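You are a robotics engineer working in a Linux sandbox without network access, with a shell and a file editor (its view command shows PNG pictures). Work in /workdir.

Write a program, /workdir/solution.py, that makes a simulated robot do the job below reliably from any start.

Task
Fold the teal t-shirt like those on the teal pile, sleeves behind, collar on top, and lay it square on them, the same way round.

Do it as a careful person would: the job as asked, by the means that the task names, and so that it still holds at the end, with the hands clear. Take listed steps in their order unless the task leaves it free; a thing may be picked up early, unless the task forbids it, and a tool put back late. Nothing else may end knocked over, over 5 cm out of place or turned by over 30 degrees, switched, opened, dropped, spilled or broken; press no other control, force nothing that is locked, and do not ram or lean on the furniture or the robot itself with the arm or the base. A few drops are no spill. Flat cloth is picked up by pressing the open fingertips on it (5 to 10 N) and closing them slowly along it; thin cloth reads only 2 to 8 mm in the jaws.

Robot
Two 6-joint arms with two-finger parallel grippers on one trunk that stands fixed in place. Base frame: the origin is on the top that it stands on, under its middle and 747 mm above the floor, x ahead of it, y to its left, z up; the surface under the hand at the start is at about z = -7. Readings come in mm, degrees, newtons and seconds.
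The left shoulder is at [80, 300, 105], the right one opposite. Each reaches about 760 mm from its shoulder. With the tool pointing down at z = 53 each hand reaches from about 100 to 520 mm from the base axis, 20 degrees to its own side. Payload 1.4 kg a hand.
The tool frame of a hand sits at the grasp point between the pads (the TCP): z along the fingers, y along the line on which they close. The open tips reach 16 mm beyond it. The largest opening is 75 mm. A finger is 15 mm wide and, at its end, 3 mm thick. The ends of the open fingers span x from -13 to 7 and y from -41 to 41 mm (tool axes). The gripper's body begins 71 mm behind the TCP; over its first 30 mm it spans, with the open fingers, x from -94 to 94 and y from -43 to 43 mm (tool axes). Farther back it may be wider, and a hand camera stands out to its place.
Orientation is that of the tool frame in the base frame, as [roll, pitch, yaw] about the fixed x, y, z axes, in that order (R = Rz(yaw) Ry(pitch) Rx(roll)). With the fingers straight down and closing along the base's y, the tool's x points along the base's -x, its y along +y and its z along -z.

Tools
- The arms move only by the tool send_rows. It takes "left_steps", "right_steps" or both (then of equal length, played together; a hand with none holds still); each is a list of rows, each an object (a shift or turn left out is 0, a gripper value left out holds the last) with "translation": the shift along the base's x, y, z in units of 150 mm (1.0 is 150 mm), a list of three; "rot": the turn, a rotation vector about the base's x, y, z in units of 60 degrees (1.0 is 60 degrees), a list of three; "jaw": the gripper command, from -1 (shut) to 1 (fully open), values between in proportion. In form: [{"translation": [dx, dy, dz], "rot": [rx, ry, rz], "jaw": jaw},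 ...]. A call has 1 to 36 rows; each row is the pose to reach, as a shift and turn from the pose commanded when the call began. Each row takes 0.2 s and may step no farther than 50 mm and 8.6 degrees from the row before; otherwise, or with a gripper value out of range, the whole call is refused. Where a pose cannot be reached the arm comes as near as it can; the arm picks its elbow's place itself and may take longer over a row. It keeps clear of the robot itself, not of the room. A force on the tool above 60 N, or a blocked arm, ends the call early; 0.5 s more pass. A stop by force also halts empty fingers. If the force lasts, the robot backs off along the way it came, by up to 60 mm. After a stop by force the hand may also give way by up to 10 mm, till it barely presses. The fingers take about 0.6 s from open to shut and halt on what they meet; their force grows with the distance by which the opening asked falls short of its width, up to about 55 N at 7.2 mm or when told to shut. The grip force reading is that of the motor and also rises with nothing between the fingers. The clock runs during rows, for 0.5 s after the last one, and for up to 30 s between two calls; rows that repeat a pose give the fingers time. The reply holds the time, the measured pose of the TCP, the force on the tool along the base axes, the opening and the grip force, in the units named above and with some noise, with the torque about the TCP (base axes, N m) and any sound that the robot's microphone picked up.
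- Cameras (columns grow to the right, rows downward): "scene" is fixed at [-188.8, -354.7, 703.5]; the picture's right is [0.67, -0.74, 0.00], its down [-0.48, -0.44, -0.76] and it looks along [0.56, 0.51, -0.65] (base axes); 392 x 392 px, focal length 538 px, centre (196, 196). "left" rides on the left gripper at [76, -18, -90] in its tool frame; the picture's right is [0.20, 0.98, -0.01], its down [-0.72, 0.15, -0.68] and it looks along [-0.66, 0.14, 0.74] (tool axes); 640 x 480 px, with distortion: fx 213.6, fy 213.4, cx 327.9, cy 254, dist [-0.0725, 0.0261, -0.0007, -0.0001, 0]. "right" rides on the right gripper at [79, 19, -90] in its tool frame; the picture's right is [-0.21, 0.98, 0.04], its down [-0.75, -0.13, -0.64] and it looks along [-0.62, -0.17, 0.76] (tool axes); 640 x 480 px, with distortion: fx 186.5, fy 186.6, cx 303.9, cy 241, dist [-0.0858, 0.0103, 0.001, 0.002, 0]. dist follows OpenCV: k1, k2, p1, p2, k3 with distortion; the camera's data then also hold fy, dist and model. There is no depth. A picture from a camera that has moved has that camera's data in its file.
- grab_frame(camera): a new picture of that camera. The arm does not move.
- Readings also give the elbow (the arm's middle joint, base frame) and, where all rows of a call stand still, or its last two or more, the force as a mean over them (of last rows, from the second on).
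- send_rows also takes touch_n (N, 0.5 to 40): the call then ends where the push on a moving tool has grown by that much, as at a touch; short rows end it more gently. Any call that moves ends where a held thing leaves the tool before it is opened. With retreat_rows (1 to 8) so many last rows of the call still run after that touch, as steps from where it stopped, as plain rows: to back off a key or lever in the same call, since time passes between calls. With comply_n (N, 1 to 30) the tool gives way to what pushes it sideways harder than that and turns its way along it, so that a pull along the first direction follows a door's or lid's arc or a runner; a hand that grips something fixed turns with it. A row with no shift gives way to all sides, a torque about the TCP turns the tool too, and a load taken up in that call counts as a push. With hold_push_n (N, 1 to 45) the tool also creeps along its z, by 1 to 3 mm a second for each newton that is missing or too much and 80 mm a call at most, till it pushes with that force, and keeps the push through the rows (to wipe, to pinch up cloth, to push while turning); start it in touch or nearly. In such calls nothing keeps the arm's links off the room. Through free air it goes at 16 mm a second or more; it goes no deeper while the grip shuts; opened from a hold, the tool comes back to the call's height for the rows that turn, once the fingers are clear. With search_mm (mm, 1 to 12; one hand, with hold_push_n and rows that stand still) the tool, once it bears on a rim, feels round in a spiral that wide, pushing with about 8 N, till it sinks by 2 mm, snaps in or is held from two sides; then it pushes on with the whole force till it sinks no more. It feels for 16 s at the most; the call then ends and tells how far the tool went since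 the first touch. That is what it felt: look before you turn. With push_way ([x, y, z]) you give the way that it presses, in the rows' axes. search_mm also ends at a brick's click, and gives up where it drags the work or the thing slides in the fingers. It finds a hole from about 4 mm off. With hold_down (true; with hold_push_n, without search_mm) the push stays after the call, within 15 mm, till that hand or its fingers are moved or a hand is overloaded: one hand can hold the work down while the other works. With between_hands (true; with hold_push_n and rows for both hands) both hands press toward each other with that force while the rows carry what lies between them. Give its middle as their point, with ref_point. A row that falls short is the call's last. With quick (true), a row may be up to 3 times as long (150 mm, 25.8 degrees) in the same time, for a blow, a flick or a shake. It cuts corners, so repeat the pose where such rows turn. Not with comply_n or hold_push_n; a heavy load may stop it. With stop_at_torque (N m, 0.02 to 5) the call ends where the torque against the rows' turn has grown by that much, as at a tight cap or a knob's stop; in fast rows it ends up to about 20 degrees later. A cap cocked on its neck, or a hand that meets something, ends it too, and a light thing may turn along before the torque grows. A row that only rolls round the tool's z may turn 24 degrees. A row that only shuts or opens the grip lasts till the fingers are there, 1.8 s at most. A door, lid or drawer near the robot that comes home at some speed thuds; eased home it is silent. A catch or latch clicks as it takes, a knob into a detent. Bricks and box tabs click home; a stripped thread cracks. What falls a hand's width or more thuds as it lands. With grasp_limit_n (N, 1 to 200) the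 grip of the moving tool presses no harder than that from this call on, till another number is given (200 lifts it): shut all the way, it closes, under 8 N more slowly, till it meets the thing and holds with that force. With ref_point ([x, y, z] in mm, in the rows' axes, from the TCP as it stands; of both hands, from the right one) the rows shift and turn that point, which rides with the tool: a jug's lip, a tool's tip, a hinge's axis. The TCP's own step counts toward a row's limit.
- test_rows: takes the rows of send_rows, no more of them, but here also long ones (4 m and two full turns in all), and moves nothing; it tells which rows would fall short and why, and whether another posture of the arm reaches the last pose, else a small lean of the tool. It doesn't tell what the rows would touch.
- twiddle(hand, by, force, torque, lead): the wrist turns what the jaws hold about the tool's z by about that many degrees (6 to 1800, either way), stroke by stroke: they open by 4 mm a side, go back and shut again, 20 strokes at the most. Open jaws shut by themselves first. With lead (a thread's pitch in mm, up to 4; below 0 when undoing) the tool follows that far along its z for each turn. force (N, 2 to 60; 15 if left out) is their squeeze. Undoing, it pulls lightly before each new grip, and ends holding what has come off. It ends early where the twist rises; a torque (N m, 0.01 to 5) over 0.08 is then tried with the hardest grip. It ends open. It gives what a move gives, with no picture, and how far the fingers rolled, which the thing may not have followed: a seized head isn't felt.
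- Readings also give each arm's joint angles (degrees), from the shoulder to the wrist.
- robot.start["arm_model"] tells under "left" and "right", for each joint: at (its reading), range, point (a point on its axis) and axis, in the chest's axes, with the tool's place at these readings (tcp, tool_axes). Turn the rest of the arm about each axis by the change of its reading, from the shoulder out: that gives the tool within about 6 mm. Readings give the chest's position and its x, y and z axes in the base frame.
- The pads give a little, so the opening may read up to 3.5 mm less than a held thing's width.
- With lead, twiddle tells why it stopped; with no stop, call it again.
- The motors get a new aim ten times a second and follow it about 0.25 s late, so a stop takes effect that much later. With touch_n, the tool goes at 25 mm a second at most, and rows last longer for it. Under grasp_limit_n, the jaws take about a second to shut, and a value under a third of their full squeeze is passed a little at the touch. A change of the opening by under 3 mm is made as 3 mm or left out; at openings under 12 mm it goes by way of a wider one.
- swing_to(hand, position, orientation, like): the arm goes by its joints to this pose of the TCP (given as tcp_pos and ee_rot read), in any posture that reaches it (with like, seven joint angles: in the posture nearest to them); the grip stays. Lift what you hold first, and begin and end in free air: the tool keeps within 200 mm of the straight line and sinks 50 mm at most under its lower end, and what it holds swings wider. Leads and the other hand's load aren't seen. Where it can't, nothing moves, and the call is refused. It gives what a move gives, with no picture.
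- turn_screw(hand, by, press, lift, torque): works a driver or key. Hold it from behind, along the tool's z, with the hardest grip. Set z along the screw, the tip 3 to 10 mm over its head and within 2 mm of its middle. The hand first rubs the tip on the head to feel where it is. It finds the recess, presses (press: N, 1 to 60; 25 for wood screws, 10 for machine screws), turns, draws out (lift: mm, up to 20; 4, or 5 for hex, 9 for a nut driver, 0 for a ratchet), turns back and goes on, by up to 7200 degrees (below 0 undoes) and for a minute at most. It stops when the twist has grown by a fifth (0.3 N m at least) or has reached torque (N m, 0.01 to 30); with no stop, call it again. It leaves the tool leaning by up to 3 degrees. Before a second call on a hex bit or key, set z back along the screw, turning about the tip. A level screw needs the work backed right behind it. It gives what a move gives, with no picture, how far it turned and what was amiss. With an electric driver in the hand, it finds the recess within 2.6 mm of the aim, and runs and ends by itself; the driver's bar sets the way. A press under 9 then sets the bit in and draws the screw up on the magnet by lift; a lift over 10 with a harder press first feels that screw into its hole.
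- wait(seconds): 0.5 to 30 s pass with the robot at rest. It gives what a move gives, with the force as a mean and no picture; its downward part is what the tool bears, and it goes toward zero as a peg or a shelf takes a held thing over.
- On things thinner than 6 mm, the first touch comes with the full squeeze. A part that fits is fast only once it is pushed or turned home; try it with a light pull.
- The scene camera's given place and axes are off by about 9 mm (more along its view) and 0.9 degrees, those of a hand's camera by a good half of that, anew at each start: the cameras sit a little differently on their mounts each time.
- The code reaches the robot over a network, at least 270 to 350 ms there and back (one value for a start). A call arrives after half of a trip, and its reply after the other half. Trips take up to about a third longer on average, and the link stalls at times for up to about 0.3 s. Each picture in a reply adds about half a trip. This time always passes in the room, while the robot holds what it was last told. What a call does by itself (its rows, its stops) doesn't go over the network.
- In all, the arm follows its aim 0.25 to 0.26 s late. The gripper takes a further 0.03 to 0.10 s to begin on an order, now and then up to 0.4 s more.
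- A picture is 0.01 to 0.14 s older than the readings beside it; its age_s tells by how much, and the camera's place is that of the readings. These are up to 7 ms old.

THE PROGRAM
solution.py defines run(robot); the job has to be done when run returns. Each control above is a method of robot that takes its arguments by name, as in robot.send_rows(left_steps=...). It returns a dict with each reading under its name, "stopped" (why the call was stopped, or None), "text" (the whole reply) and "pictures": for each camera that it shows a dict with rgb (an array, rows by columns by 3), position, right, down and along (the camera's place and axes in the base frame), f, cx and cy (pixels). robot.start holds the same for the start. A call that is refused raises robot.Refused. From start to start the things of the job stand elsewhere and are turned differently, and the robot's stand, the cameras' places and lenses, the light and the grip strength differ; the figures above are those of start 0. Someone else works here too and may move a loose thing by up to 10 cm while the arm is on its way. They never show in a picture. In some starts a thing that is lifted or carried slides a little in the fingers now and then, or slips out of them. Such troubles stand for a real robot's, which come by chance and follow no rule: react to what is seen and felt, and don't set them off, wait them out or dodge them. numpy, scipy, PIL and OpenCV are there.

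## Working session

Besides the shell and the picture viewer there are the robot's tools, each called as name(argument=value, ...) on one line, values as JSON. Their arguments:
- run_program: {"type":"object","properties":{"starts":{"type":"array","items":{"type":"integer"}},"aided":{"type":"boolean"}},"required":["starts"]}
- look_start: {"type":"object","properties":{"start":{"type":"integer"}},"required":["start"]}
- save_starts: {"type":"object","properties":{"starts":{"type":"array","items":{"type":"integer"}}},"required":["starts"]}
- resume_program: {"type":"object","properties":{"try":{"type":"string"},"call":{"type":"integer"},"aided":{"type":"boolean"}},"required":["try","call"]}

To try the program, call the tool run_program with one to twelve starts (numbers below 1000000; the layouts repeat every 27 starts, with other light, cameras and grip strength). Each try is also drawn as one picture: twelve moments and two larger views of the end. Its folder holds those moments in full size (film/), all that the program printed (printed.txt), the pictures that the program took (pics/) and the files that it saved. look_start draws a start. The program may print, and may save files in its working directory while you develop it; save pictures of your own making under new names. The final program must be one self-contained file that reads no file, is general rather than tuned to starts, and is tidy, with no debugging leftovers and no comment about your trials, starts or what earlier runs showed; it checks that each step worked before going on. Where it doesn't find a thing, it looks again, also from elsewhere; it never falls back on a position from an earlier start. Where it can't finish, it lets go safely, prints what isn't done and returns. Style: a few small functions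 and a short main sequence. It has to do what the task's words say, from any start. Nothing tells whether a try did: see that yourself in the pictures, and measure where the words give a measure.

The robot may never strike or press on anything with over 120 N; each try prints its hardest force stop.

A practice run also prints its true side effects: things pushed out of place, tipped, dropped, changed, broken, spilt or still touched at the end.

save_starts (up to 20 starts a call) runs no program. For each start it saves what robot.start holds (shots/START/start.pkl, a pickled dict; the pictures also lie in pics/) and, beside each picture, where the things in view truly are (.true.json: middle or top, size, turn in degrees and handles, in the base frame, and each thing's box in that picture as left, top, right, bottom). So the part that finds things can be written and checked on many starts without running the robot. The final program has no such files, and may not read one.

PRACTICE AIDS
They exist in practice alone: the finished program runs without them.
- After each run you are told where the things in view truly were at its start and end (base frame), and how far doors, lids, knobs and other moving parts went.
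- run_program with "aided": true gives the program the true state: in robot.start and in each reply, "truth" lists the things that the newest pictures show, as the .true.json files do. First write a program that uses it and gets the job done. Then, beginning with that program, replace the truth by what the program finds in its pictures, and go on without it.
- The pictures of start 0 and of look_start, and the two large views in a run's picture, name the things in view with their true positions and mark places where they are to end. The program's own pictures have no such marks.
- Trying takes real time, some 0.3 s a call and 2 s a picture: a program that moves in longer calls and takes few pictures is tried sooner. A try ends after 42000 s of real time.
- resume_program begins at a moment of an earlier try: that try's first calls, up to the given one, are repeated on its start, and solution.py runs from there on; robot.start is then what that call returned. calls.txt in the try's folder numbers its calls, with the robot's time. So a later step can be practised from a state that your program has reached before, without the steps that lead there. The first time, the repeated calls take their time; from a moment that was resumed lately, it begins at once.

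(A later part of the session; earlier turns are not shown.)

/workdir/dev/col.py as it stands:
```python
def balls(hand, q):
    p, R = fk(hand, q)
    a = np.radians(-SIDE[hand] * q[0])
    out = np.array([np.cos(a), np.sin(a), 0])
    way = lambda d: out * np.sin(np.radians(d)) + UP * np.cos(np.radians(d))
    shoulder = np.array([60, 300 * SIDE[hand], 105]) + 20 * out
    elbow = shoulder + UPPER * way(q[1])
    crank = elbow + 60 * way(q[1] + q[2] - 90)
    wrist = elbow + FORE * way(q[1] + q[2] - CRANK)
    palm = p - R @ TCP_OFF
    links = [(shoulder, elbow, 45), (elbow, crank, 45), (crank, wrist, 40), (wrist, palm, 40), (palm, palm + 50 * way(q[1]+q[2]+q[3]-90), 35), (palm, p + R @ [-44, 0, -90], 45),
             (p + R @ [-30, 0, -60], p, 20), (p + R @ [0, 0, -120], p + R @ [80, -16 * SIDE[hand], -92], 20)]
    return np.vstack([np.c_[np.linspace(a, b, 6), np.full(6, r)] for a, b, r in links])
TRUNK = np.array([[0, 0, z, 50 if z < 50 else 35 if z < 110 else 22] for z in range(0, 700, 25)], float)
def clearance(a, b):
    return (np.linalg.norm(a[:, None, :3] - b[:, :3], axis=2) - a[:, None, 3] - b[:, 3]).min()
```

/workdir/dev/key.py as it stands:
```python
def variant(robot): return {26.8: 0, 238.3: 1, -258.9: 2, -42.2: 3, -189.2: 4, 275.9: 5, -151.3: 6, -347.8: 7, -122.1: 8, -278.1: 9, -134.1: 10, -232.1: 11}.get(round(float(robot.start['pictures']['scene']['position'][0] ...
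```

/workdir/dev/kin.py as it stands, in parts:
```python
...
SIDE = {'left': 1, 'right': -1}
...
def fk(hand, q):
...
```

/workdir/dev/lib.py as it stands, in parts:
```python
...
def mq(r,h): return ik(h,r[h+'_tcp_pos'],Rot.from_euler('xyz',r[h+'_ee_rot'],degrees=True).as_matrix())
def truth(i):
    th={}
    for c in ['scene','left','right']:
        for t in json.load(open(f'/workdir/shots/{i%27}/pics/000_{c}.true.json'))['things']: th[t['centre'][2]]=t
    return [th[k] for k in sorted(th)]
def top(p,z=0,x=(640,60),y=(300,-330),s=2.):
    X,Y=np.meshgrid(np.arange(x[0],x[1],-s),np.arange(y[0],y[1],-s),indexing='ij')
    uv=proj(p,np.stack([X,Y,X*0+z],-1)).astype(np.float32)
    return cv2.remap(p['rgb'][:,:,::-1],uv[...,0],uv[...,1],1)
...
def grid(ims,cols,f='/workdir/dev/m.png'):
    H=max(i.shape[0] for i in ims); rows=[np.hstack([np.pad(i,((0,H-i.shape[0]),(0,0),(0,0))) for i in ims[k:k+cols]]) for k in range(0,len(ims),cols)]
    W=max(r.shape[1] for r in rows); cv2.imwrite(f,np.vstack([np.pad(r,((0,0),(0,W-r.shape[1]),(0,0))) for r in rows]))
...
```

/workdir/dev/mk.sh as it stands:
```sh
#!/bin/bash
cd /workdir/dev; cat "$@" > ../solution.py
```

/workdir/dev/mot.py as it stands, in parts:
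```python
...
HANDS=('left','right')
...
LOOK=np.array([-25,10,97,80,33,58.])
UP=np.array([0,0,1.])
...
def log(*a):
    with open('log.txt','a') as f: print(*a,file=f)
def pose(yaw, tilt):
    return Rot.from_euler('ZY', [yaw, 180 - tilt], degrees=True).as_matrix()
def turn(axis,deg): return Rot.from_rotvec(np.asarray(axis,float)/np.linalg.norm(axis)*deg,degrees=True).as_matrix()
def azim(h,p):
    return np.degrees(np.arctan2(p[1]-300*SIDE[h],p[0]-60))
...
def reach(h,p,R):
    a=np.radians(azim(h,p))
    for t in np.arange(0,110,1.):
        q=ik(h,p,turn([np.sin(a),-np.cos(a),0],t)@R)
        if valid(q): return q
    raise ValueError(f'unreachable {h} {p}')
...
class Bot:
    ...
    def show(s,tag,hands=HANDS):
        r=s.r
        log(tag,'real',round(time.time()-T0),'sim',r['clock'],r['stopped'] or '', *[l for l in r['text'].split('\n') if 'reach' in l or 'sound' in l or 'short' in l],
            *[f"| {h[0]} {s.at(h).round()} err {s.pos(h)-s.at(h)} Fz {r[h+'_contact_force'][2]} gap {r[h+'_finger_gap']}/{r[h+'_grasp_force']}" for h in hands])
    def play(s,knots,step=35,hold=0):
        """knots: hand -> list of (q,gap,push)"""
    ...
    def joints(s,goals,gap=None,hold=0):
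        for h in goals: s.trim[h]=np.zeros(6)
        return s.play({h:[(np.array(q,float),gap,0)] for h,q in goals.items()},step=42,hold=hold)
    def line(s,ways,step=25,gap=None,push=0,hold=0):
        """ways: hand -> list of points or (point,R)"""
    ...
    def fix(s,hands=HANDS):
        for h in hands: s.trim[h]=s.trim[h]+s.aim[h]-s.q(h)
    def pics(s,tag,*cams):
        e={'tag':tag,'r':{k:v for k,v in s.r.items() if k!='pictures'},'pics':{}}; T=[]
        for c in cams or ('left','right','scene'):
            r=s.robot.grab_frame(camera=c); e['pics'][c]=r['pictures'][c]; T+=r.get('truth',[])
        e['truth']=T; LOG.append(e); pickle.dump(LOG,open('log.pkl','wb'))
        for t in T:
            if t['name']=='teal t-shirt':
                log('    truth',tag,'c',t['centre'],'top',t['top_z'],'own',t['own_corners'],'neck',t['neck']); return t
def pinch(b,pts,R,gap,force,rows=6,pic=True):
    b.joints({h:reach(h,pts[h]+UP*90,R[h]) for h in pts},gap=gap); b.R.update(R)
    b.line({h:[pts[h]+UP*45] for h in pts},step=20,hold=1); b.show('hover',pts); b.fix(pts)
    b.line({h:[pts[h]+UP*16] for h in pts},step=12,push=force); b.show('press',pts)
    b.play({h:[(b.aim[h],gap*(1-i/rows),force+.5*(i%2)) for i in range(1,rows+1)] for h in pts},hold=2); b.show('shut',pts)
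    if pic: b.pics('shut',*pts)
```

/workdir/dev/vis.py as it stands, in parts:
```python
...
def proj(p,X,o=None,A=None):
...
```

```bash
cd /workdir; cat dev/vis.py dev/lib.py dev/v1.py dev/v2.py dev/fake.py dev/t8.py
```

```text
import cv2
def tealness(rgb):
    r, g, b = cv2.split(cv2.GaussianBlur(rgb.astype(np.float32), (0, 0), 0.8))
    return (np.minimum(g, 1.2 * b) - r) / (g + r + 12) * (b < 1.6 * g)
def cam_axes(p):
    u,_,v=np.linalg.svd(np.array([p['right'],p['down'],p['along']]).T); return u@v
def rays(p,uv):
    K=np.array([[p['f'],0,p['cx']-.5],[0,p.get('fy',p['f']),p['cy']-.5],[0,0,1]])
    xy=cv2.undistortPointsIter(np.asarray(uv,float).reshape(-1,1,2),K,np.array(p.get('dist',np.zeros(5)),float),None,None,(3,60,1e-6)).reshape(-1,2)
    return np.c_[xy,np.ones(len(xy))]
def proj(p,X,o=None,A=None):
    c=(np.asarray(X,float)-(p['position'] if o is None else o))@(cam_axes(p) if A is None else A)
    x,y=c[...,0]/c[...,2],c[...,1]/c[...,2]
    r2=x*x+y*y
    ok=(c[...,2]>0)&(r2<7)
    if 'dist' in p:
        k1,k2,p1,p2,k3=p['dist']; f=1+k1*r2+k2*r2*r2+k3*r2**3
        x,y=x*f+2*p1*x*y+p2*(r2+2*x*x),y*f+p1*(r2+2*y*y)+2*p2*x*y
    return np.stack([np.where(ok,x*p['f']+p['cx']-.5,-9),y*p.get('fy',p['f'])+p['cy']-.5],-1)
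def ground(o,A,d,z):
    w=d@A.T; return o+w*((z-o[2])/np.minimum(w[:,2],-1e-3))[:,None]
import sys,glob,pickle,json
for f in ('kin','vis'): exec(open(f'/workdir/dev/{f}.py').read())
np.set_printoptions(precision=1,suppress=True,linewidth=200,floatmode='fixed',sign=' ')
def mq(r,h): return ik(h,r[h+'_tcp_pos'],Rot.from_euler('xyz',r[h+'_ee_rot'],degrees=True).as_matrix())
def truth(i):
    th={}
    for c in ['scene','left','right']:
        for t in json.load(open(f'/workdir/shots/{i%27}/pics/000_{c}.true.json'))['things']: th[t['centre'][2]]=t
    return [th[k] for k in sorted(th)]
def top(p,z=0,x=(640,60),y=(300,-330),s=2.):
    X,Y=np.meshgrid(np.arange(x[0],x[1],-s),np.arange(y[0],y[1],-s),indexing='ij')
    uv=proj(p,np.stack([X,Y,X*0+z],-1)).astype(np.float32)
    return cv2.remap(p['rgb'][:,:,::-1],uv[...,0],uv[...,1],1)
def label(im,t):
    im=np.ascontiguousarray(im); cv2.putText(im,str(t),(3,14),0,0.5,(0,0,255),1); return im
def grid(ims,cols,f='/workdir/dev/m.png'):
    H=max(i.shape[0] for i in ims); rows=[np.hstack([np.pad(i,((0,H-i.shape[0]),(0,0),(0,0))) for i in ims[k:k+cols]]) for k in range(0,len(ims),cols)]
    W=max(r.shape[1] for r in rows); cv2.imwrite(f,np.vstack([np.pad(r,((0,0),(0,W-r.shape[1]),(0,0))) for r in rows]))
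def runs(n): return sorted(glob.glob(f'/workdir/runs/{int(n):03d}_start*'),key=lambda d:int(d.split('start')[-1].split('_')[0]))
exec(open('/workdir/dev/lib.py').read())
ims=[]
for d in runs(sys.argv[1]):
    for e in pickle.load(open(d+'/log.pkl','rb')):
        if e['tag'] in sys.argv[3:]: ims.append(label(top(e['pics']['right'],s=2.3),d.split('start')[-1]+e['tag']))
grid(ims,int(sys.argv[2]))
exec(open('/workdir/dev/lib.py').read())
# run cols H starts tags cams
ims=[]; H=int(sys.argv[3])
for d in runs(sys.argv[1]):
    if sys.argv[4]!='all' and d.split('start')[-1] not in sys.argv[4].split(','): continue
    for e in pickle.load(open(d+'/log.pkl','rb')):
        if e['tag'] in sys.argv[5].split(','):
            for c in sys.argv[6].split(','):
                if c in e['pics']:
                    im=e['pics'][c]['rgb'][:,:,::-1]; ims.append(label(cv2.resize(im,(im.shape[1]*H//im.shape[0],H),interpolation=cv2.INTER_AREA),d.split('start')[-1]+e['tag']+c[0]))
grid(ims,int(sys.argv[2]))
"""kinematic dry run of solution.py (no cloth)"""
import sys,pickle,json,os,numpy as np
from scipy.spatial.transform import Rotation as Rot
exec(open('/workdir/dev/lib.py').read())
class Robot:
    class Refused(Exception): pass
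    def __init__(s,i):
        s.start=pickle.load(open(f'/workdir/shots/{i}/start.pkl','rb')); s.start['truth']=truth(i); s.r=dict(s.start); s.t=0
    def grab_frame(s,camera): s.t+=.5; return {'pictures':{camera:s.start['pictures'][camera]},'truth':s.start['truth']}
    def test_rows(s,**kw): return {'text':'all ok','stopped':None}
    def send_rows(s,**kw):
        r=dict(s.r)
        for h in ('left','right'):
            rows=kw.get(h+'_steps')
            if not rows: continue
            assert len(rows)<=36; n=len(rows)
            p0=np.array(r[h+'_tcp_pos']); R0=Rot.from_euler('xyz',r[h+'_ee_rot'],degrees=True); p,R=p0,R0
            for row in rows:
                p2=p0+150*np.array(row['translation']); R2=Rot.from_rotvec(60*np.array(row['rot']),degrees=True)*R0
                assert np.linalg.norm(p2-p)<=50 and (R2*R.inv()).magnitude()<=np.radians(8.6)
                p,R=p2,R2
            r[h+'_tcp_pos']=list(p); r[h+'_ee_rot']=list(R.as_euler('xyz',degrees=True)); r[h+'_finger_gap']=max(3,(row['jaw']+1)*37.5)
        s.t+=n*.2+.85; r['clock']=round(s.t,1); s.r=r; return r
os.makedirs('/tmp/fk',exist_ok=True); os.chdir('/tmp/fk')
for i in sys.argv[1:]:
    open('log.txt','w'); g={}; exec(open('/workdir/solution.py').read(),g); r=Robot(int(i)); g['run'](r); print(i,'ok',r.t)
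exec(open('dev/lib.py').read())
from scipy.optimize import least_squares
from scipy import ndimage as ni
HALF=np.array([(0,166.5),(-264,166.5),(-250,208),(-332,261),(-346,252),(-402,158),(-436,68),(-447,54),(-437,35),(-434.5,0)])
def poly(H): return np.vstack([H,H[-2::-1]*[1,-1]])
def sdist(P,poly):
    a=poly; e=np.roll(poly,-1,0)-a; d=P[:,None]-a; t=np.clip((d*e).sum(2)/(e*e).sum(1),0,1)
    r=d-t[...,None]*e; n=np.linalg.norm(r,axis=2); k=n.argmin(1); i=np.arange(len(P))
    return n[i,k]*np.sign(r[i,k,0]*e[k,1]-r[i,k,1]*e[k,0])
def edges(p):
    rgb=p['rgb']; T=tealness(rgb); m=(T>0.2).astype(np.uint8)
    cs=[c[:,0] for c in cv2.findContours(m,0,1)[0] if len(c)>60]
    if not cs: return np.zeros((0,2))
    c=np.vstack(cs)[::4].astype(float)
    S=cv2.GaussianBlur(m.astype(np.float32),(0,0),2); gy,gx=np.gradient(S)
    at=lambda I,q: ni.map_coordinates(I,[q[...,1],q[...,0]],order=1,mode='nearest')
    n=-np.c_[at(gx,c),at(gy,c)]; n/=np.linalg.norm(n,axis=1)[:,None]+1e-9
    red=rgb[...,0].astype(np.float32); s=np.arange(-4,4.1,.5); pr=at(red,c[:,None]+n[:,None]*s[:,None])
    lo,hi=pr[:,:2].mean(1),pr[:,-2:].mean(1)
    f=np.clip((pr-lo[:,None])/(hi-lo+1e-6)[:,None],0,1); c2=c+n*((1-f).sum(1)*.5-4.25)[:,None]
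    gin=at(rgb[...,1].astype(np.float32),c-4*n)
    ok=(hi>0.85*gin)&(c.min(1)>4)&(c[:,0]<rgb.shape[1]-5)&(c[:,1]<rgb.shape[0]-5)
    return c2[ok]
data={}
for i in [0,1,2,3,4,6,7,9]:
    L=pickle.load(open(f'runs/006_start{i}/log.pkl','rb')); t=truth(i)[0]; z=t['centre'][2]
    oc=np.array(t['own_corners'])[:,:2]
    ev=(oc[1]-oc[0]+oc[2]-oc[3]); ev/=np.linalg.norm(ev); eu=np.array([ev[1],-ev[0]]); o0=(oc[0]+oc[1])/2
    loc=lambda P:np.c_[(P[:,:2]-o0)@eu,(P[:,:2]-o0)@ev]
    for h in ['left','right']:
        V=[]
        for e in L:
            if h in e['pics']:
                p=e['pics'][h]; q=mq(e['r'],h); P,R=fk(h,q); A=cam_axes(p); d=rays(p,edges(p))
                G=ground(p['position'],A,d,z); rng=np.linalg.norm(G-p['position'],axis=1)
                w=rng**2/p['position'][2]/500
                k=(abs(sdist(loc(G),poly(HALF)))<45*w+10)&(w<2.5)
                V.append((q,R.T@(p['position']-P),R.T@A,d[k],np.maximum(w[k],.6)))
        def pose(x,v,y=np.zeros(6)):
            P,R=fk(h,v[0]+x[:6]); P=P+R@x[12:15]; return P+R@(v[1]+x[6:9])+y[:3],Rot.from_rotvec(y[3:],degrees=True).as_matrix()@R@Rot.from_rotvec(x[9:12],degrees=True).as_matrix()@v[2]
        def r1(x,v,y=np.zeros(6)): return sdist(loc(ground(*pose(x,v,y),v[3],z)),poly(HALF))/v[4]
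        rob=lambda r,s: s*np.sign(r)*np.sqrt(np.log1p((r/s)**2))
        x=np.zeros(15); pri=np.r_[[3]*6,[4]*3,[1]*3,[.01]*3]
        for s in (20,6,2): x=least_squares(lambda x:np.r_[np.concatenate([rob(r1(x,v),s) for v in V])*.2,x/pri],x).x
        print(i,h[0],'dq',x[:6],'mount',x[6:9],x[9:12],'med',np.array([np.median(abs(r1(x,v))) for v in V]))
        q=np.array([30,55,50,60,90,0.]); P,R=fk(h,q); P2,R2=fk(h,q+x[:6]); print('     tcp err',P2-P,Rot.from_matrix(R2@R.T).as_rotvec(degrees=True))
```

View /workdir/start0/pics/000_scene.png

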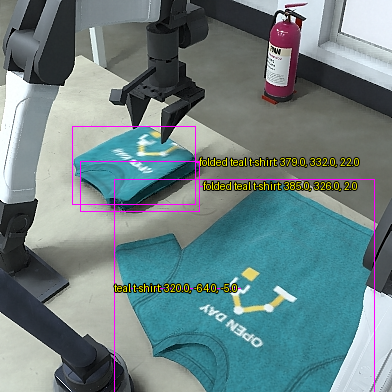

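```bash
cd /workdir; python3 dev/v1.py 9 6 side end; python3 - <<'E'
exec(open('dev/lib.py').read())
for i in range(27):
    T=truth(i)
    s=T[0]; 
    print(i,[ (t['name'][:6],t['centre'],t.get('size'),t.get('turn_deg',t.get('turn')),t.get('top_z')) for t in T])
print(T)
E
```

```text
0 [('teal t', [320.0, -64.0, -5.0], None, None, 1.0), ('folded', [385.0, 326.0, 2.0], None, None, 12.0), ('folded', [379.0, 332.0, 22.0], None, None, 33.0)]
1 [('teal t', [304.0, -23.0, 1.0], None, None, 8.0), ('folded', [396.0, 403.0, 9.0], None, None, 19.0), ('folded', [391.0, 409.0, 29.0], None, None, 39.0)]
2 [('teal t', [339.0, -9.0, -6.0], None, None, 0.0), ('folded', [429.0, 329.0, 2.0], None, None, 12.0), ('folded', [423.0, 336.0, 22.0], None, None, 33.0)]
3 [('teal t', [359.0, 56.0, 1.0], None, None, 8.0), ('folded', [427.0, 486.0, 9.0], None, None, 19.0), ('folded', [419.0, 488.0, 29.0], None, None, 39.0)]
4 [('teal t', [314.0, -7.0, -2.0], None, None, 5.0), ('folded', [325.0, 417.0, 5.0], None, None, 15.0), ('folded', [319.0, 423.0, 25.0], None, None, 36.0)]
5 [('teal t', [296.0, 12.0, 1.0], None, None, 16.0), ('folded', [593.0, 205.0, 8.0], None, None, 18.0), ('folded', [593.0, 213.0, 28.0], None, None, 38.0)]
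6 [('teal t', [316.0, 39.0, -6.0], None, None, 0.0), ('folded', [374.0, 467.0, 2.0], None, None, 12.0), ('folded', [367.0, 472.0, 22.0], None, None, 33.0)]
7 [('teal t', [301.0, -50.0, 2.0], None, None, 8.0), ('folded', [405.0, 359.0, 9.0], None, None, 19.0), ('folded', [398.0, 363.0, 29.0], None, None, 40.0)]
8 [('teal t', [317.0, 21.0, -4.0], None, None, 3.0), ('folded', [435.0, 399.0, 4.0], None, None, 14.0), ('folded', [429.0, 405.0, 24.0], None, None, 34.0)]
9 [('teal t', [392.0, -12.0, -2.0], None, None, 5.0), ('folded', [366.0, 433.0, 6.0], None, None, 16.0), ('folded', [357.0, 432.0, 26.0], None, None, 36.0)]
10 [('teal t', [323.0, -27.0, -1.0], None, None, 6.0), ('folded', [398.0, 432.0, 7.0], None, None, 17.0), ('folded', [394.0, 439.0, 27.0], None, None, 37.0)]
11 [('teal t', [323.0, -125.0, 1.0], None, None, 9.0), ('folded', [425.0, 239.0, 8.0], None, None, 18.0), ('folded', [418.0, 244.0, 28.0], None, None, 39.0)]
12 [('teal t', [345.0, -71.0, -2.0], None, None, 27.0), ('folded', [404.0, 330.0, 5.0], None, None, 15.0), ('folded', [397.0, 334.0, 25.0], None, None, 35.0)]
13 [('teal t', [301.0, -10.0, 1.0], None, None, 24.0), ('folded', [401.0, 341.0, 8.0], None, None, 18.0), ('folded', [395.0, 347.0, 28.0], None, None, 38.0)]
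14 [('teal t', [357.0, 45.0, -5.0], None, None, 2.0), ('folded', [394.0, 459.0, 3.0], None, None, 13.0), ('folded', [386.0, 462.0, 23.0], None, None, 33.0)]
15 [('teal t', [299.0, -16.0, -5.0], None, None, 1.0), ('folded', [400.0, 391.0, 3.0], None, None, 13.0), ('folded', [392.0, 394.0, 23.0], None, None, 34.0)]
16 [('teal t', [482.0, -331.0, -4.0], None, None, 2.0), ('folded', [261.0, 41.0, 3.0], None, None, 13.0), ('folded', [253.0, 39.0, 23.0], None, None, 34.0)]
17 [('teal t', [301.0, -37.0, 0.0], None, None, 6.0), ('folded', [469.0, 267.0, 7.0], None, None, 18.0), ('folded', [463.0, 273.0, 27.0], None, None, 38.0)]
18 [('teal t', [360.0, 69.0, -1.0], None, None, 28.0), ('folded', [472.0, 353.0, 6.0], None, None, 16.0), ('folded', [466.0, 358.0, 26.0], None, None, 36.0)]
19 [('teal t', [327.0, -19.0, 0.0], None, None, 6.0), ('folded', [372.0, 412.0, 8.0], None, None, 18.0), ('folded', [375.0, 420.0, 28.0], None, None, 38.0)]
20 [('teal t', [291.0, 18.0, -1.0], None, None, 5.0), ('folded', [344.0, 430.0, 7.0], None, None, 17.0), ('folded', [338.0, 435.0, 27.0], None, None, 38.0)]
21 [('teal t', [289.0, -34.0, -4.0], None, None, 2.0), ('folded', [386.0, 398.0, 3.0], None, None, 13.0), ('folded', [378.0, 401.0, 23.0], None, None, 34.0)]
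22 [('teal t', [317.0, 49.0, -5.0], None, None, 1.0), ('folded', [332.0, 425.0, 3.0], None, None, 13.0), ('folded', [326.0, 431.0, 23.0], None, None, 33.0)]
23 [('teal t', [324.0, -53.0, -4.0], None, None, 3.0), ('folded', [459.0, 393.0, 4.0], None, None, 14.0), ('folded', [454.0, 400.0, 24.0], None, None, 34.0)]
24 [('teal t', [320.0, -9.0, -6.0], None, None, 20.0), ('folded', [413.0, 352.0, 1.0], None, None, 11.0), ('folded', [406.0, 356.0, 21.0], None, None, 31.0)]
25 [('teal t', [303.0, 36.0, -3.0], None, None, 15.0), ('folded', [374.0, 369.0, 4.0], None, None, 14.0), ('folded', [366.0, 373.0, 24.0], None, None, 35.0)]
26 [('teal t', [284.0, -21.0, -1.0], None, None, 6.0), ('folded', [416.0, 434.0, 6.0], None, None, 16.0), ('folded', [408.0, 431.0, 26.0], None, None, 37.0)]
[{'name': 'teal t-shirt', 'centre': [284.0, -21.0, -1.0], 'corners': [[516.0, 146.0, -1.0], [170.0, 231.0, -1.0], [170.0, -274.0, -1.0], [516.0, -187.0, -2.0]], 'top_z': 6.0, 'own_corners': [[516.0, -187.0, -2.0], [516.0, 146.0, -1.0], [170.0, 231.0, -1.0], [170.0, -274.0, -1.0]], 'lies_open': 1.0, 'neck': [82.0, -21.0, -2.0], 'box': [345, -672, 1523, 231]}, {'name': 'folded teal t-shirt', 'centre': [416.0, 434.0, 6.0], 'corners': [[407.0, 567.0, 9.0], [292.0, 400.0, 13.0], [455.0, 313.0, 14.0], [529.0, 501.0, 10.0]], 'top_z': 16.0}, {'name': 'folded teal t-shirt', 'centre': [408.0, 431.0, 26.0], 'corners': [[393.0, 564.0, 28.0], [285.0, 391.0, 31.0], [453.0, 311.0, 33.0], [518.0, 504.0, 29.0]], 'top_z': 37.0}]
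```

View /workdir/dev/m.png

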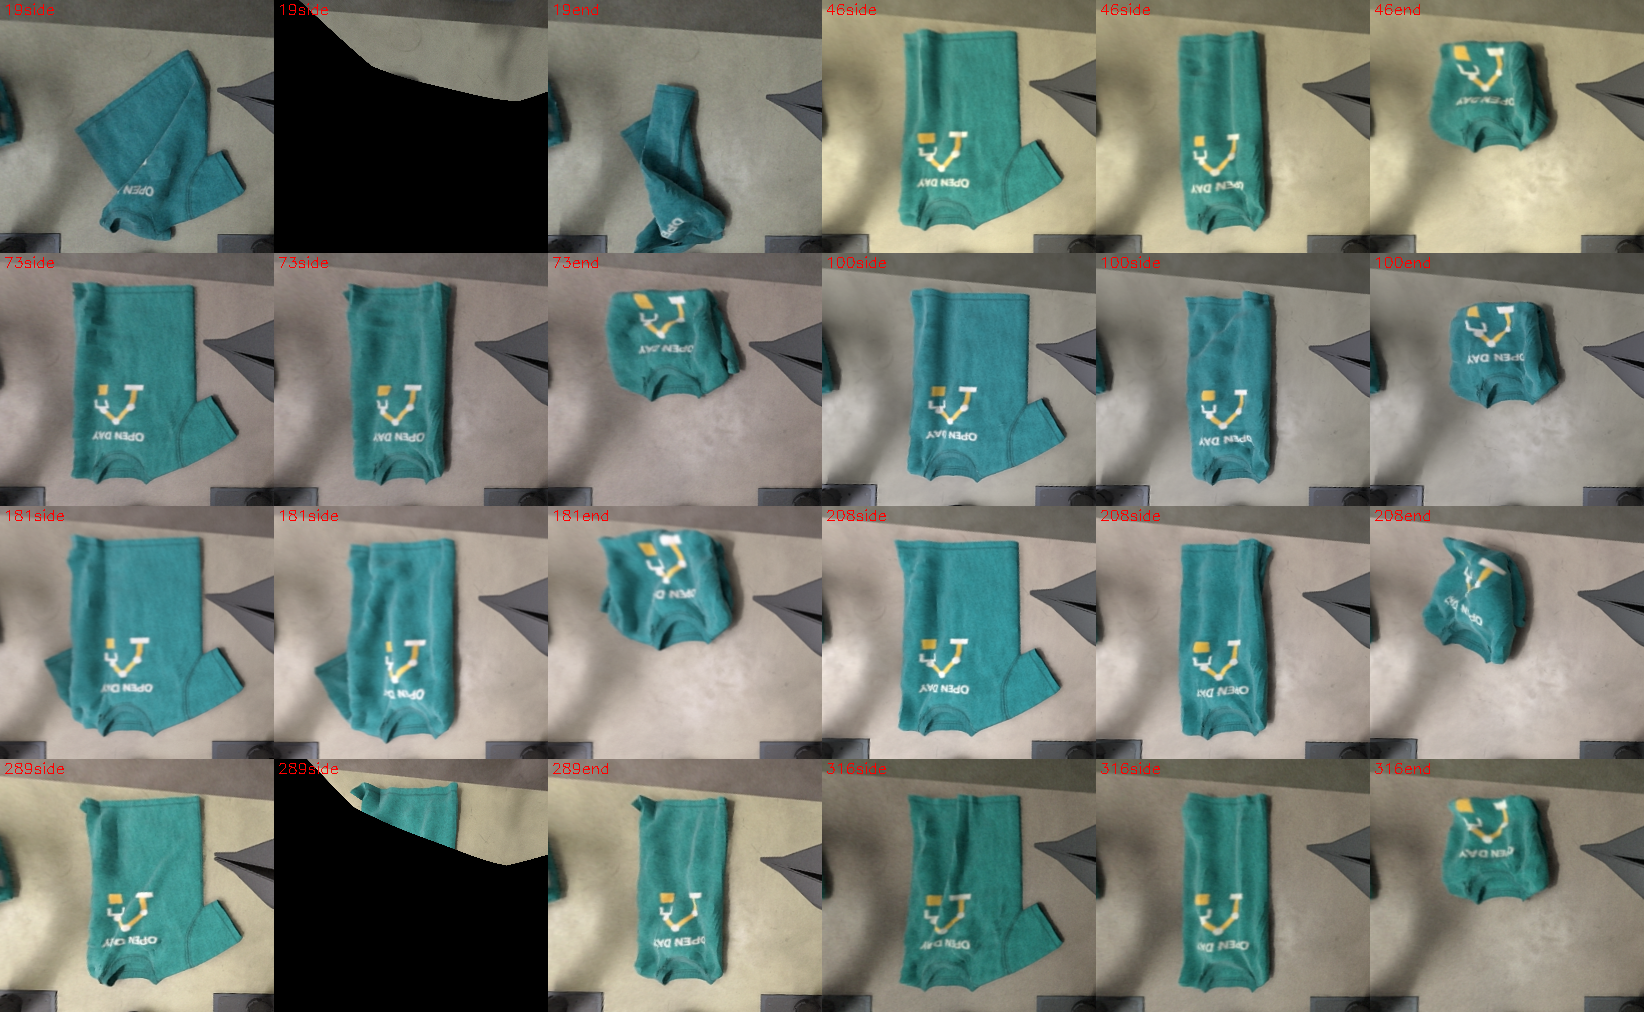

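```bash
cd /workdir; python3 - <<'E'
exec(open('dev/lib.py').read())
ims=[]
for i in (0,2,9):
    L=pickle.load(open(f'runs/006_start{i}/log.pkl','rb'))
    t=truth(i)[2]; c=t['centre']
    best=[]
    for e in L:
        if 'left' in e['pics']:
            p=e['pics']['left']; uv=proj(p,np.array(c,float)); best.append((np.linalg.norm(uv-[320,200]),p))
    best.sort(key=lambda x:x[0])
    for _,p in best[:3]:
        ims.append(top(p,z=35,x=(c[0]+190,c[0]-190),y=(c[1]+190,c[1]-190),s=.9))
grid(ims,3)
E
```

```text
(no output)
```

View /workdir/dev/m.png

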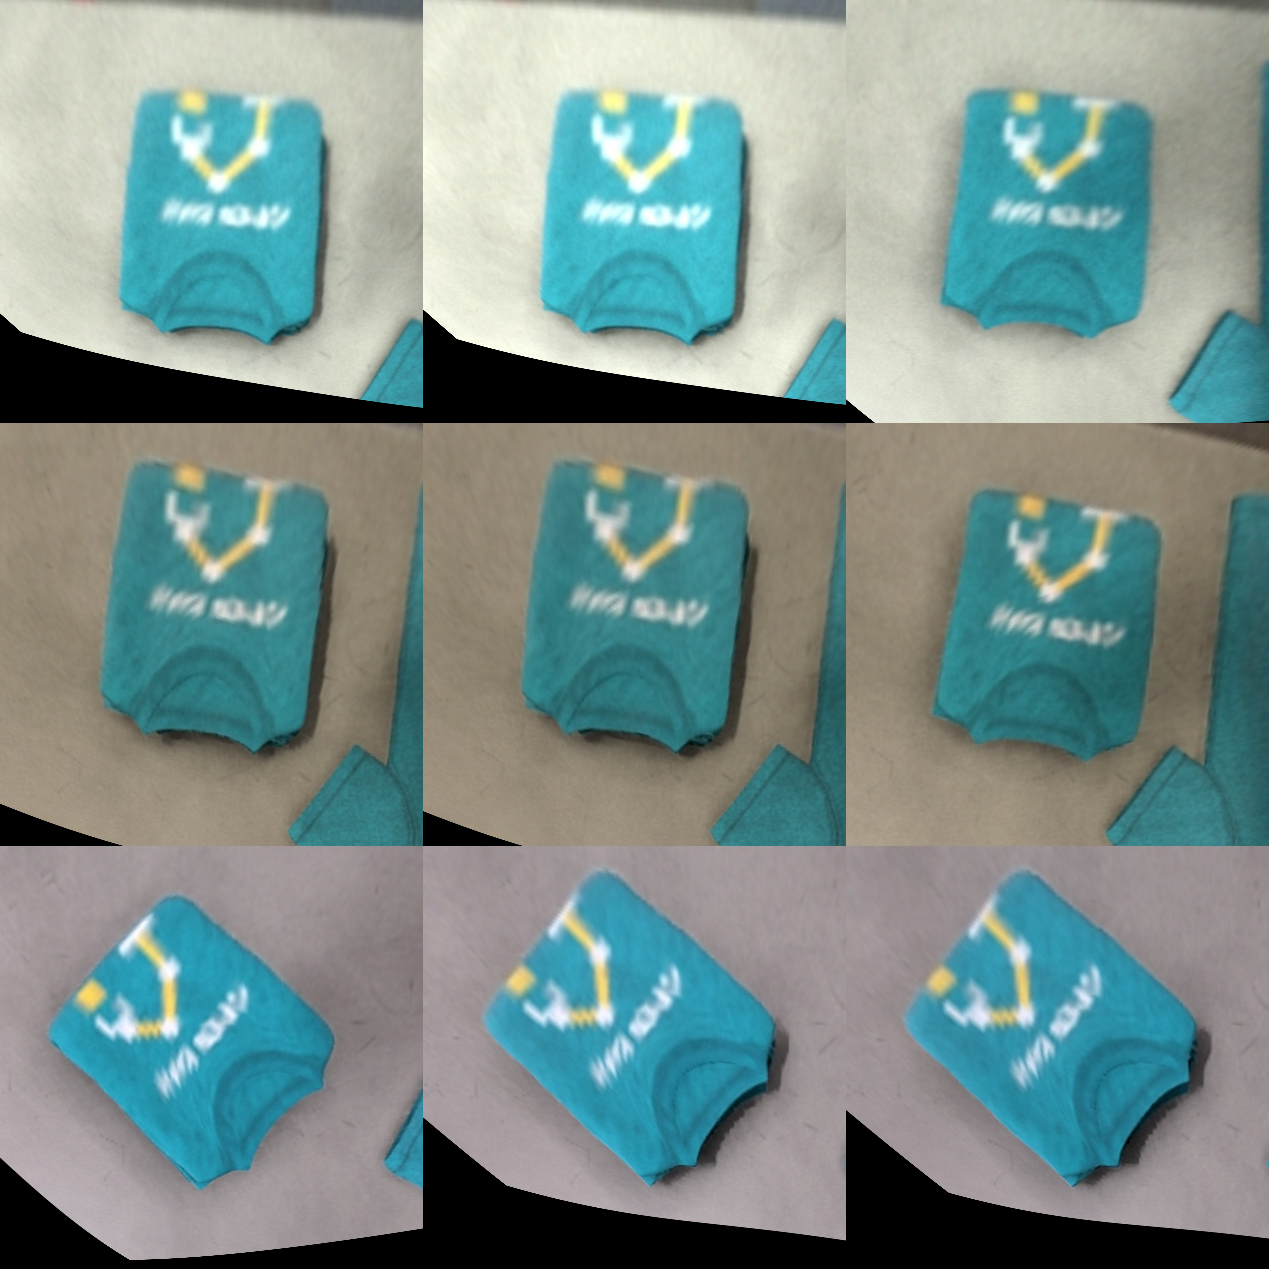

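```bash
cd /workdir; cat >> dev/lib.py <<'E'
def pile_frame(t):
    C=np.array(t['corners'])[:,:2]; c=C.mean(0); best=None
    E=np.roll(C,-1,0)-C; a=np.angle(((E[:,0]+1j*E[:,1])**4).sum())/4
    return c,np.degrees(a),np.linalg.norm(E,axis=1)
E
python3 - <<'E'
exec(open('dev/lib.py').read())
for i in range(27):
    T=truth(i); c,a,n=pile_frame(T[2])
    if i in(9,16): a+=90
    if i==5: a-=90
    eu=np.array([np.cos(np.radians(a)),np.sin(np.radians(a))]); ev=np.array([-eu[1],eu[0]])
    d=lambda u,v,s:np.linalg.norm(c+u*eu+v*ev-[60,300*s]).round()
    print(i,c,round(a),n,'R near',d(-90,-80,-1),'R far',d(100,-80,-1),'L near',d(-90,80,1),'L far',d(100,80,1))
print(truth(0)[1:])
E
```

```text
0 [ 391.5  332.0] -4 [ 203.6  185.6  204.2  139.4] R near 607.0 R far 691.0 L near 275.0 L far 450.0
1 [ 403.2  408.2] -11 [ 186.5  203.6  138.7  203.7] R near 690.0 R far 745.0 L near 339.0 L far 487.0
2 [ 435.8  335.2] -6 [ 205.8  188.1  206.0  140.8] R near 630.0 R far 718.0 L near 319.0 L far 495.0
3 [ 430.0  495.0] 26 [ 203.4  186.1  203.6  139.6] R near 757.0 R far 912.0 L near 342.0 L far 527.0
4 [ 331.8  423.2] -5 [ 186.6  204.2  139.5  204.7] R near 674.0 R far 733.0 L near 282.0 L far 425.0
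5 [ 602.2  204.2] -50 [ 187.6  206.6  140.6  205.0] R near 672.0 R far 662.0 L near 546.0 L far 679.0
6 [ 379.5  474.5] 6 [ 204.0  185.8  204.6  139.6] R near 726.0 R far 824.0 L near 331.0 L far 489.0
7 [ 410.2  366.8] 14 [ 203.8  185.3  204.1  139.0] R near 634.0 R far 771.0 L near 273.0 L far 460.0
8 [ 441.5  406.2] 3 [ 186.2  203.9  139.2  203.4] R near 688.0 R far 797.0 L near 340.0 L far 514.0
9 [ 365.2  442.0] 49 [ 203.2  186.3  204.2  138.9] R near 693.0 R far 877.0 L near 225.0 L far 412.0
10 [ 406.2  437.2] -14 [ 185.8  203.8  139.5  204.1] R near 723.0 R far 763.0 L near 366.0 L far 500.0
11 [ 430.5  246.5] 9 [ 203.2  186.0  204.3  139.6] R near 541.0 R far 682.0 L near 270.0 L far 459.0
12 [ 409.0  338.2] 13 [ 203.3  185.6  203.7  139.5] R near 608.0 R far 745.0 L near 262.0 L far 450.0
13 [ 407.8  347.8] -2 [ 186.1  203.7  139.1  204.2] R near 625.0 R far 719.0 L near 292.0 L far 467.0
14 [ 397.8  468.0] 23 [ 204.4  186.9  204.3  138.9] R near 719.0 R far 867.0 L near 304.0 L far 487.0
15 [ 404.0  398.8] 17 [ 203.2  186.4  204.7  139.8] R near 659.0 R far 799.0 L near 278.0 L far 464.0
16 [ 258.8   50.5] 56 [ 204.2  186.4  204.0  139.5] R near 315.0 R far 504.0 L near 291.0 L far 225.0
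17 [ 475.8  273.5] -2 [ 205.4  188.2  206.7  140.1] R near 593.0 R far 709.0 L near 334.0 L far 521.0
18 [ 478.5  360.0] 3 [ 206.5  188.2  206.8  140.1] R near 665.0 R far 784.0 L near 352.0 L far 535.0
19 [ 380.8  408.5] 20 [ 186.9  203.9  139.2  203.5] R near 658.0 R far 801.0 L near 259.0 L far 444.0
20 [ 350.5  437.2] 5 [ 204.1  186.6  204.0  139.4] R near 682.0 R far 775.0 L near 286.0 L far 445.0
21 [ 389.8  407.0] 20 [ 204.0  186.3  203.5  139.2] R near 660.0 R far 805.0 L near 265.0 L far 451.0
22 [ 338.5  431.2] -3 [ 186.3  204.5  139.2  204.7] R near 681.0 R far 747.0 L near 289.0 L far 434.0
23 [ 467.0  399.0] -11 [ 186.7  204.6  139.6  203.7] R near 706.0 R far 775.0 L near 387.0 L far 544.0
24 [ 418.5  359.5] 9 [ 204.2  186.3  203.8  139.6] R near 633.0 R far 759.0 L near 285.0 L far 471.0
25 [ 378.5  377.8] 15 [ 206.2  187.0  206.1  140.4] R near 630.0 R far 762.0 L near 249.0 L far 434.0
26 [ 412.2  442.5] -25 [ 203.9  186.1  203.7  138.7] R near 747.0 R far 749.0 L near 397.0 L far 507.0
[{'name': 'folded teal t-shirt', 'centre': [385.0, 326.0, 2.0], 'corners': [[309.0, 429.0, 9.0], [286.0, 245.0, 10.0], [489.0, 244.0, 6.0], [506.0, 382.0, 5.0]], 'top_z': 12.0}, {'name': 'folded teal t-shirt', 'centre': [379.0, 332.0, 22.0], 'corners': [[498.0, 394.0, 24.0], [298.0, 432.0, 27.0], [283.0, 247.0, 29.0], [487.0, 255.0, 25.0]], 'top_z': 33.0}]
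```

```bash
cd /workdir; cat >> dev/col.py <<'E'
def room(Q):
    B={h:balls(h,Q[h]) for h in HANDS}
    return min(clearance(B['left'],B['right']),*[clearance(TRUNK,B[h])+25 for h in HANDS])
def transit(b,goals,gap=None,hold=0):
    def worst(plan):
        Q=dict(b.aim); w=[]
        for grp in plan:
            A=dict(Q)
            for t in np.linspace(.08,.92,11):
                for h in grp: Q[h]=A[h]*(1-t)+goals[h]*t
                w.append(room(Q))
            for h in grp: Q[h]=goals[h]
        return min(min(w),80)
    hs=list(goals); plan=max([[hs],[[h] for h in hs],[[h] for h in hs[::-1]]],key=worst)
    if worst(plan)<50: log('tight',plan,round(worst(plan)))
    for grp in plan: b.joints({h:goals[h] for h in grp},gap=gap,hold=hold)
E
python3 - <<'E'
s=open('/workdir/dev/mot.py').read()
s=s[:s.index('def pinch')]+'''def pinch(b,pts,R,gap,force,rows=6,pic=False):
    transit(b,{h:reach(h,pts[h]+UP*100,R[h]) for h in pts},gap=gap); b.R.update(R)
    Q={h:reach(h,pts[h]+UP*16,R[h]) for h in pts}; A={h:fk(h,Q[h])[1] for h in pts}
    at=lambda h,g:pts[h]-16*A[h][:,2]+UP*(g/2*abs(A[h][2,1])+4*abs(A[h][2,0]))
    b.line({h:[at(h,gap)+UP*32] for h in pts},step=20,hold=1); b.show('hover',pts); b.fix(pts)
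    b.line({h:[at(h,gap)] for h in pts},step=12,push=force); b.show('press',pts)
    if pic: b.pics('press',*pts)
    b.play({h:[(reach(h,at(h,gap*(1-i/rows)),R[h]),gap*(1-i/rows),force+.5*(i%2)) for i in range(1,rows+1)] for h in pts},hold=2); b.show('shut',pts)
    if pic: b.pics('shut',*pts)
'''
open('/workdir/dev/mot.py','w').write(s)
s=open('/workdir/dev/fake.py').read()
s=s.replace("        s.t+=n*.2+.85;","""        Q={h:mq(r,h) for h in SIDE}; low=min((g['balls'](h,Q[h])[-1,2]-20) for h in SIDE)
        if g['room'](Q)<45 or low<8: print('  tight',round(s.t),round(g['room'](Q)),'cam',round(low),np.array(r['left_tcp_pos']),np.array(r['right_tcp_pos']))
        s.t+=n*.2+.85;""")
open('/workdir/dev/fake.py','w').write(s)
E
cat > dev/e.py <<'E'
def axes(ang): eu=np.array([np.cos(np.radians(ang)),np.sin(np.radians(ang)),0]); return eu,np.cross(UP,eu)
def frame(t,use):
    M=np.array([(0,-166.5),(0,166.5),(-346,252),(-346,-252),(-434.5,0)])[use]
    P=np.array(t['own_corners']+[t['neck']])[use,:2]
    a,c=M-M.mean(0),P-P.mean(0); ang=np.degrees(np.arctan2((a[:,0]*c[:,1]-a[:,1]*c[:,0]).sum(),(a*c).sum()))
    eu,ev=axes(ang)
    return np.r_[P.mean(0),Z]-eu*M[:,0].mean()-ev*M[:,1].mean(),eu,ev,ang
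def away(b,tag):
    transit(b,{h:LOOK for h in HANDS},gap=0,hold=1); b.show('away',()); return b.pics(tag,'right','scene')
def side(b,fr,sg,lean,H=197,W=95):
    o,eu,ev,ang=fr
    hh,hs=('left','right') if sg>0 else ('right','left')
    pts={hh:o-20*eu+sg*W*ev,hs:o-400*eu+sg*W*ev}
    R={hh:pose(ang,25),hs:pose(ang+180,0)}
    pinch(b,pts,R,38,4.5)
    pts={h:b.at(h)*[1,1,0]+UP*Z+eu*(4 if h==hh else -4) for h in pts}
    at=lambda h,s,z:pts[h]-sg*ev*s+UP*z
    b.line({h:[at(h,10,45),at(h,H-25,H)] for h in pts}); b.show('up')
    R2={h:turn(eu,-sg*lean*(h==hh))@R[h] for h in pts}
    b.line({h:[at(h,155,172),at(h,118,150),(at(h,72,80),R2[h]),at(h,28,58),at(h,-8,24)] for h in pts},step=20); b.show('laid')
    b.play({h:[(b.aim[h],25,0)] for h in pts})
    b.line({h:[at(h,-35,35),(at(h,-40,110),R[h])] for h in pts})
    return away(b,'side')
def across(b,c,ang,v,gap,tilt=28):
    eu,ev=axes(ang)
    pinch(b,{h:c+SIDE[h]*v*ev+UP*3 for h in HANDS},{h:pose(ang-90*SIDE[h],tilt) for h in HANDS},gap,6)
    return lambda P,**kw:b.line({h:[c+eu*s+UP*z+SIDE[h]*(v+10)*ev for s,z in P] for h in HANDS},**kw)
def letgo(b,gap): b.play({h:[(b.aim[h],gap,0)] for h in HANDS})
def flat(p): return np.r_[p[:2],Z]
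def within(p):
    d=p[:2]-[60,-300]; r=np.linalg.norm(d); m=20+np.sqrt(745**2-(p[2]-105)**2)
    return np.r_[[60,-300]+d*min(1,m/r),p[2]]
def carry(b,neck,ang,pile,lean):
    eu,ev=axes(ang); c=neck+38*eu
    R={h:turn(eu,-SIDE[h]*lean)@pose(ang,0) for h in HANDS}
    for h in HANDS: pinch(b,{h:c+SIDE[h]*84*ev},{h:R[h]},60,7,rows=8,pic=True)
    half=np.linalg.norm(b.at('left')-b.at('right'))/2-10
    b.line({h:[c+eu*10+UP*50+SIDE[h]*half*ev,(c+eu*130+UP*190+SIDE[h]*half*ev,turn(eu,-SIDE[h]*25)@pose(ang,20)),c+eu*110+UP*280+SIDE[h]*half*ev] for h in HANDS}); b.show('up'); b.pics('carry')
    C=np.array(pile['corners']); E=np.roll(C,-1,0)-C; e=E[np.argmin(abs(np.linalg.norm(E,axis=1)-186))]; a=np.degrees(np.arctan(-e[0]/e[1]))
    pu,pv=axes(a); far=np.r_[pile['centre'][:2],pile['top_z']]+pu*108
    def pair(s,z):
        r=within(far+pu*s+UP*z-half*pv); l=far+pu*s+UP*z+half*pv; d=l-r
        return {'right':(r,turn(axes(azim('right',r)-90)[0],35)@pose(azim('right',r)-75,0)),'left':(r+d*2*half/np.linalg.norm(d),turn(pu,-10)@pose(a,0))}
    go=lambda P,**kw:b.line({h:[pair(*p)[h] for p in P] for h in HANDS},**kw)
    go([(0,235)],hold=4); b.show('over'); b.fix(); b.pics('over')
    go([(0,180),(-40,155),(-178,40)],step=18); b.show('laid'); b.pics('laid')
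    letgo(b,55)
    b.line({h:[b.at(h)-45*fk(h,b.aim[h])[1][:,2],b.at(h)-70*fk(h,b.aim[h])[1][:,2]+UP*40] for h in HANDS})
    b.joints({'right':LOOK},gap=0); b.joints({'left':np.array([-15,-22,92,68,105,-85.])},gap=0,hold=1); b.pics('end','left','scene')
def run(robot):
    global Z
    k=variant(robot); b=Bot(robot); how='abc'[k%3]; lean2=[8,18][k//3%2]; lean=[25,40][k//6]
    log('variant',k,how,lean2,lean)
    pile=max([t for t in robot.start['truth'] if 'folded' in t['name']],key=lambda t:t['top_z'])
    t=away(b,'start'); Z=t['centre'][2]
    t=side(b,frame(t,[0,1,2,3,4]),1,lean); fr=frame(t,[0,3,4])
    t=side(b,fr,-1,lean)
    _,eu,ev,ang=fr; o=flat(t['neck'])+434.5*eu
    if how=='a':
        go=across(b,o-410*eu,ang,72,45)
        go([(10,45),(270,330),(240,440),(210,440)],hold=4); b.show('up'); b.pics('half')
        go([(200,415),(245,390),(420,205)],step=20); b.pics('half2','scene'); go([(380,180),(225,38)],step=20); b.show('laid'); letgo(b,45); go([(220,110)])
    else:
        d=100 if how=='b' else 85
        go=across(b,o-d*eu,ang,68,45)
        go([(-10,45),(5-d,d+22)]); b.show('up'); b.pics('tuck','scene')
        go([(8-d,d+8),(52-d,d-12),(8,26)],step=20); b.show('laid'); letgo(b,28); go([(35,38),(35,110)])
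        t=away(b,'tucked'); o=flat(t['neck'])+434.5*eu
        if how=='b':
            go=across(b,o-410*eu,ang,72,45); f=410-d
            go([(10,45),(f-30,f-15)]); b.show('up'); b.pics('half')
            go([(f+214-d-5,200)],step=20); b.pics('half2','scene'); go([(f+214-d-40,178),(f-d+18,38)],step=20); b.show('laid'); letgo(b,45); go([(f-d+13,110)])
        else:
            go=across(b,o-214*eu,ang,68,45); r=214-d
            go([(5,45),(r*.3,r*.72),(r*.65,r*.95),(r,r)],step=20); b.show('up'); b.pics('half')
            go([(r*1.35,r*.85),(2*r-3,30)],step=20); b.show('laid'); letgo(b,28); go([(2*r+20,42),(2*r+10,110)])
    t=away(b,'packet')
    n=flat(t['neck'])
    if n[0]<200: n=n+230*eu
    carry(b,n,ang,pile,lean2)
E
dev/mk.sh kin.py mot.py col.py key.py e.py; time python3 dev/fake.py 19 46 316; cat /tmp/fk/log.txt | grep -i tight
```

```text
  tight 60 36 cam 126 [ 159.8 -118.1   99.3] [ 545.4 -113.9   99.3]
  tight 65 26 cam 78 [ 159.1 -112.3   38.5] [ 532.3 -116.1   51.2]
  tight 67 25 cam 22 [ 154.3 -106.2    2.7] [ 515.6 -121.3  -17.3]
  tight 68 25 cam 22 [ 154.3 -106.2    2.7] [ 515.6 -121.3  -17.3]
  tight 74 31 cam 56 [ 149.5 -129.8   31.4] [ 534.6 -123.7   23.5]
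  tight 78 31 cam 56 [ 149.5 -129.8   31.4] [ 534.6 -123.7   23.5]
  tight 79 44 cam 137 [ 149.5 -149.3  130.4] [ 534.2 -156.4  104.6]
  tight 163 17 cam 292 [ 474.2  344.7  280.9] [ 333.8  296.1  274.5]
  tight 169 25 cam 81 [ 411.6  505.4   66.1] [ 271.3  436.7   95.0]
  tight 175 25 cam 81 [ 411.6  505.4   66.1] [ 271.3  436.7   95.0]
  tight 176 -18 cam 164 [ 421.7  503.7  197.1] [ 257.8  359.6  140.8]
19 ok 186.90000000000006
  tight 60 36 cam 126 [ 159.8 -118.1   99.3] [ 545.4 -113.9   99.3]
  tight 65 26 cam 78 [ 159.1 -112.3   38.5] [ 532.3 -116.1   51.2]
  tight 67 25 cam 22 [ 154.3 -106.2    2.7] [ 515.6 -121.3  -17.3]
  tight 68 25 cam 22 [ 154.3 -106.2    2.7] [ 515.6 -121.3  -17.3]
  tight 74 31 cam 56 [ 149.5 -129.8   31.4] [ 534.6 -123.7   23.5]
  tight 78 31 cam 56 [ 149.5 -129.8   31.4] [ 534.6 -123.7   23.5]
  tight 79 44 cam 137 [ 149.5 -149.3  130.4] [ 534.2 -156.4  104.6]
  tight 186 17 cam 292 [ 474.2  344.7  280.9] [ 333.8  296.1  274.5]
  tight 193 25 cam 81 [ 411.6  505.4   66.1] [ 271.3  436.7   95.0]
  tight 198 25 cam 81 [ 411.6  505.4   66.1] [ 271.3  436.7   95.0]
  tight 200 -18 cam 164 [ 421.7  503.7  197.1] [ 257.8  359.6  140.8]
46 ok 210.25000000000006
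  tight 61 36 cam 126 [ 159.8 -118.1   99.3] [ 545.4 -113.9   99.3]
  tight 66 26 cam 78 [ 159.1 -112.3   38.5] [ 532.3 -116.1   51.2]
  tight 68 25 cam 22 [ 154.3 -106.2    2.7] [ 515.6 -121.3  -17.3]
  tight 70 25 cam 22 [ 154.3 -106.2    2.7] [ 515.6 -121.3  -17.3]
  tight 75 38 cam 44 [ 149.5 -129.8   31.4] [ 532.0 -124.8   12.8]
  tight 80 38 cam 44 [ 149.5 -129.8   31.4] [ 532.0 -124.8   12.8]
  tight 81 44 cam 137 [ 149.5 -149.3  130.4] [ 534.2 -156.4  104.6]
  tight 184 11 cam 299 [ 472.9  345.3  281.6] [ 331.3  295.4  282.4]
  tight 191 30 cam 67 [ 416.4  507.6   69.9] [ 268.3  435.1   77.7]
  tight 197 30 cam 67 [ 416.4  507.6   69.9] [ 268.3  435.1   77.7]
  tight 198 -18 cam 158 [ 427.2  506.1  197.5] [ 255.3  358.5  132.9]
316 ok 208.50000000000006
tight [['left'], ['right']] 44
tight [['left'], ['right']] 42
tight [['right'], ['left']] 28
real	0m3.542s
user	0m3.531s
sys	0m0.120s
```

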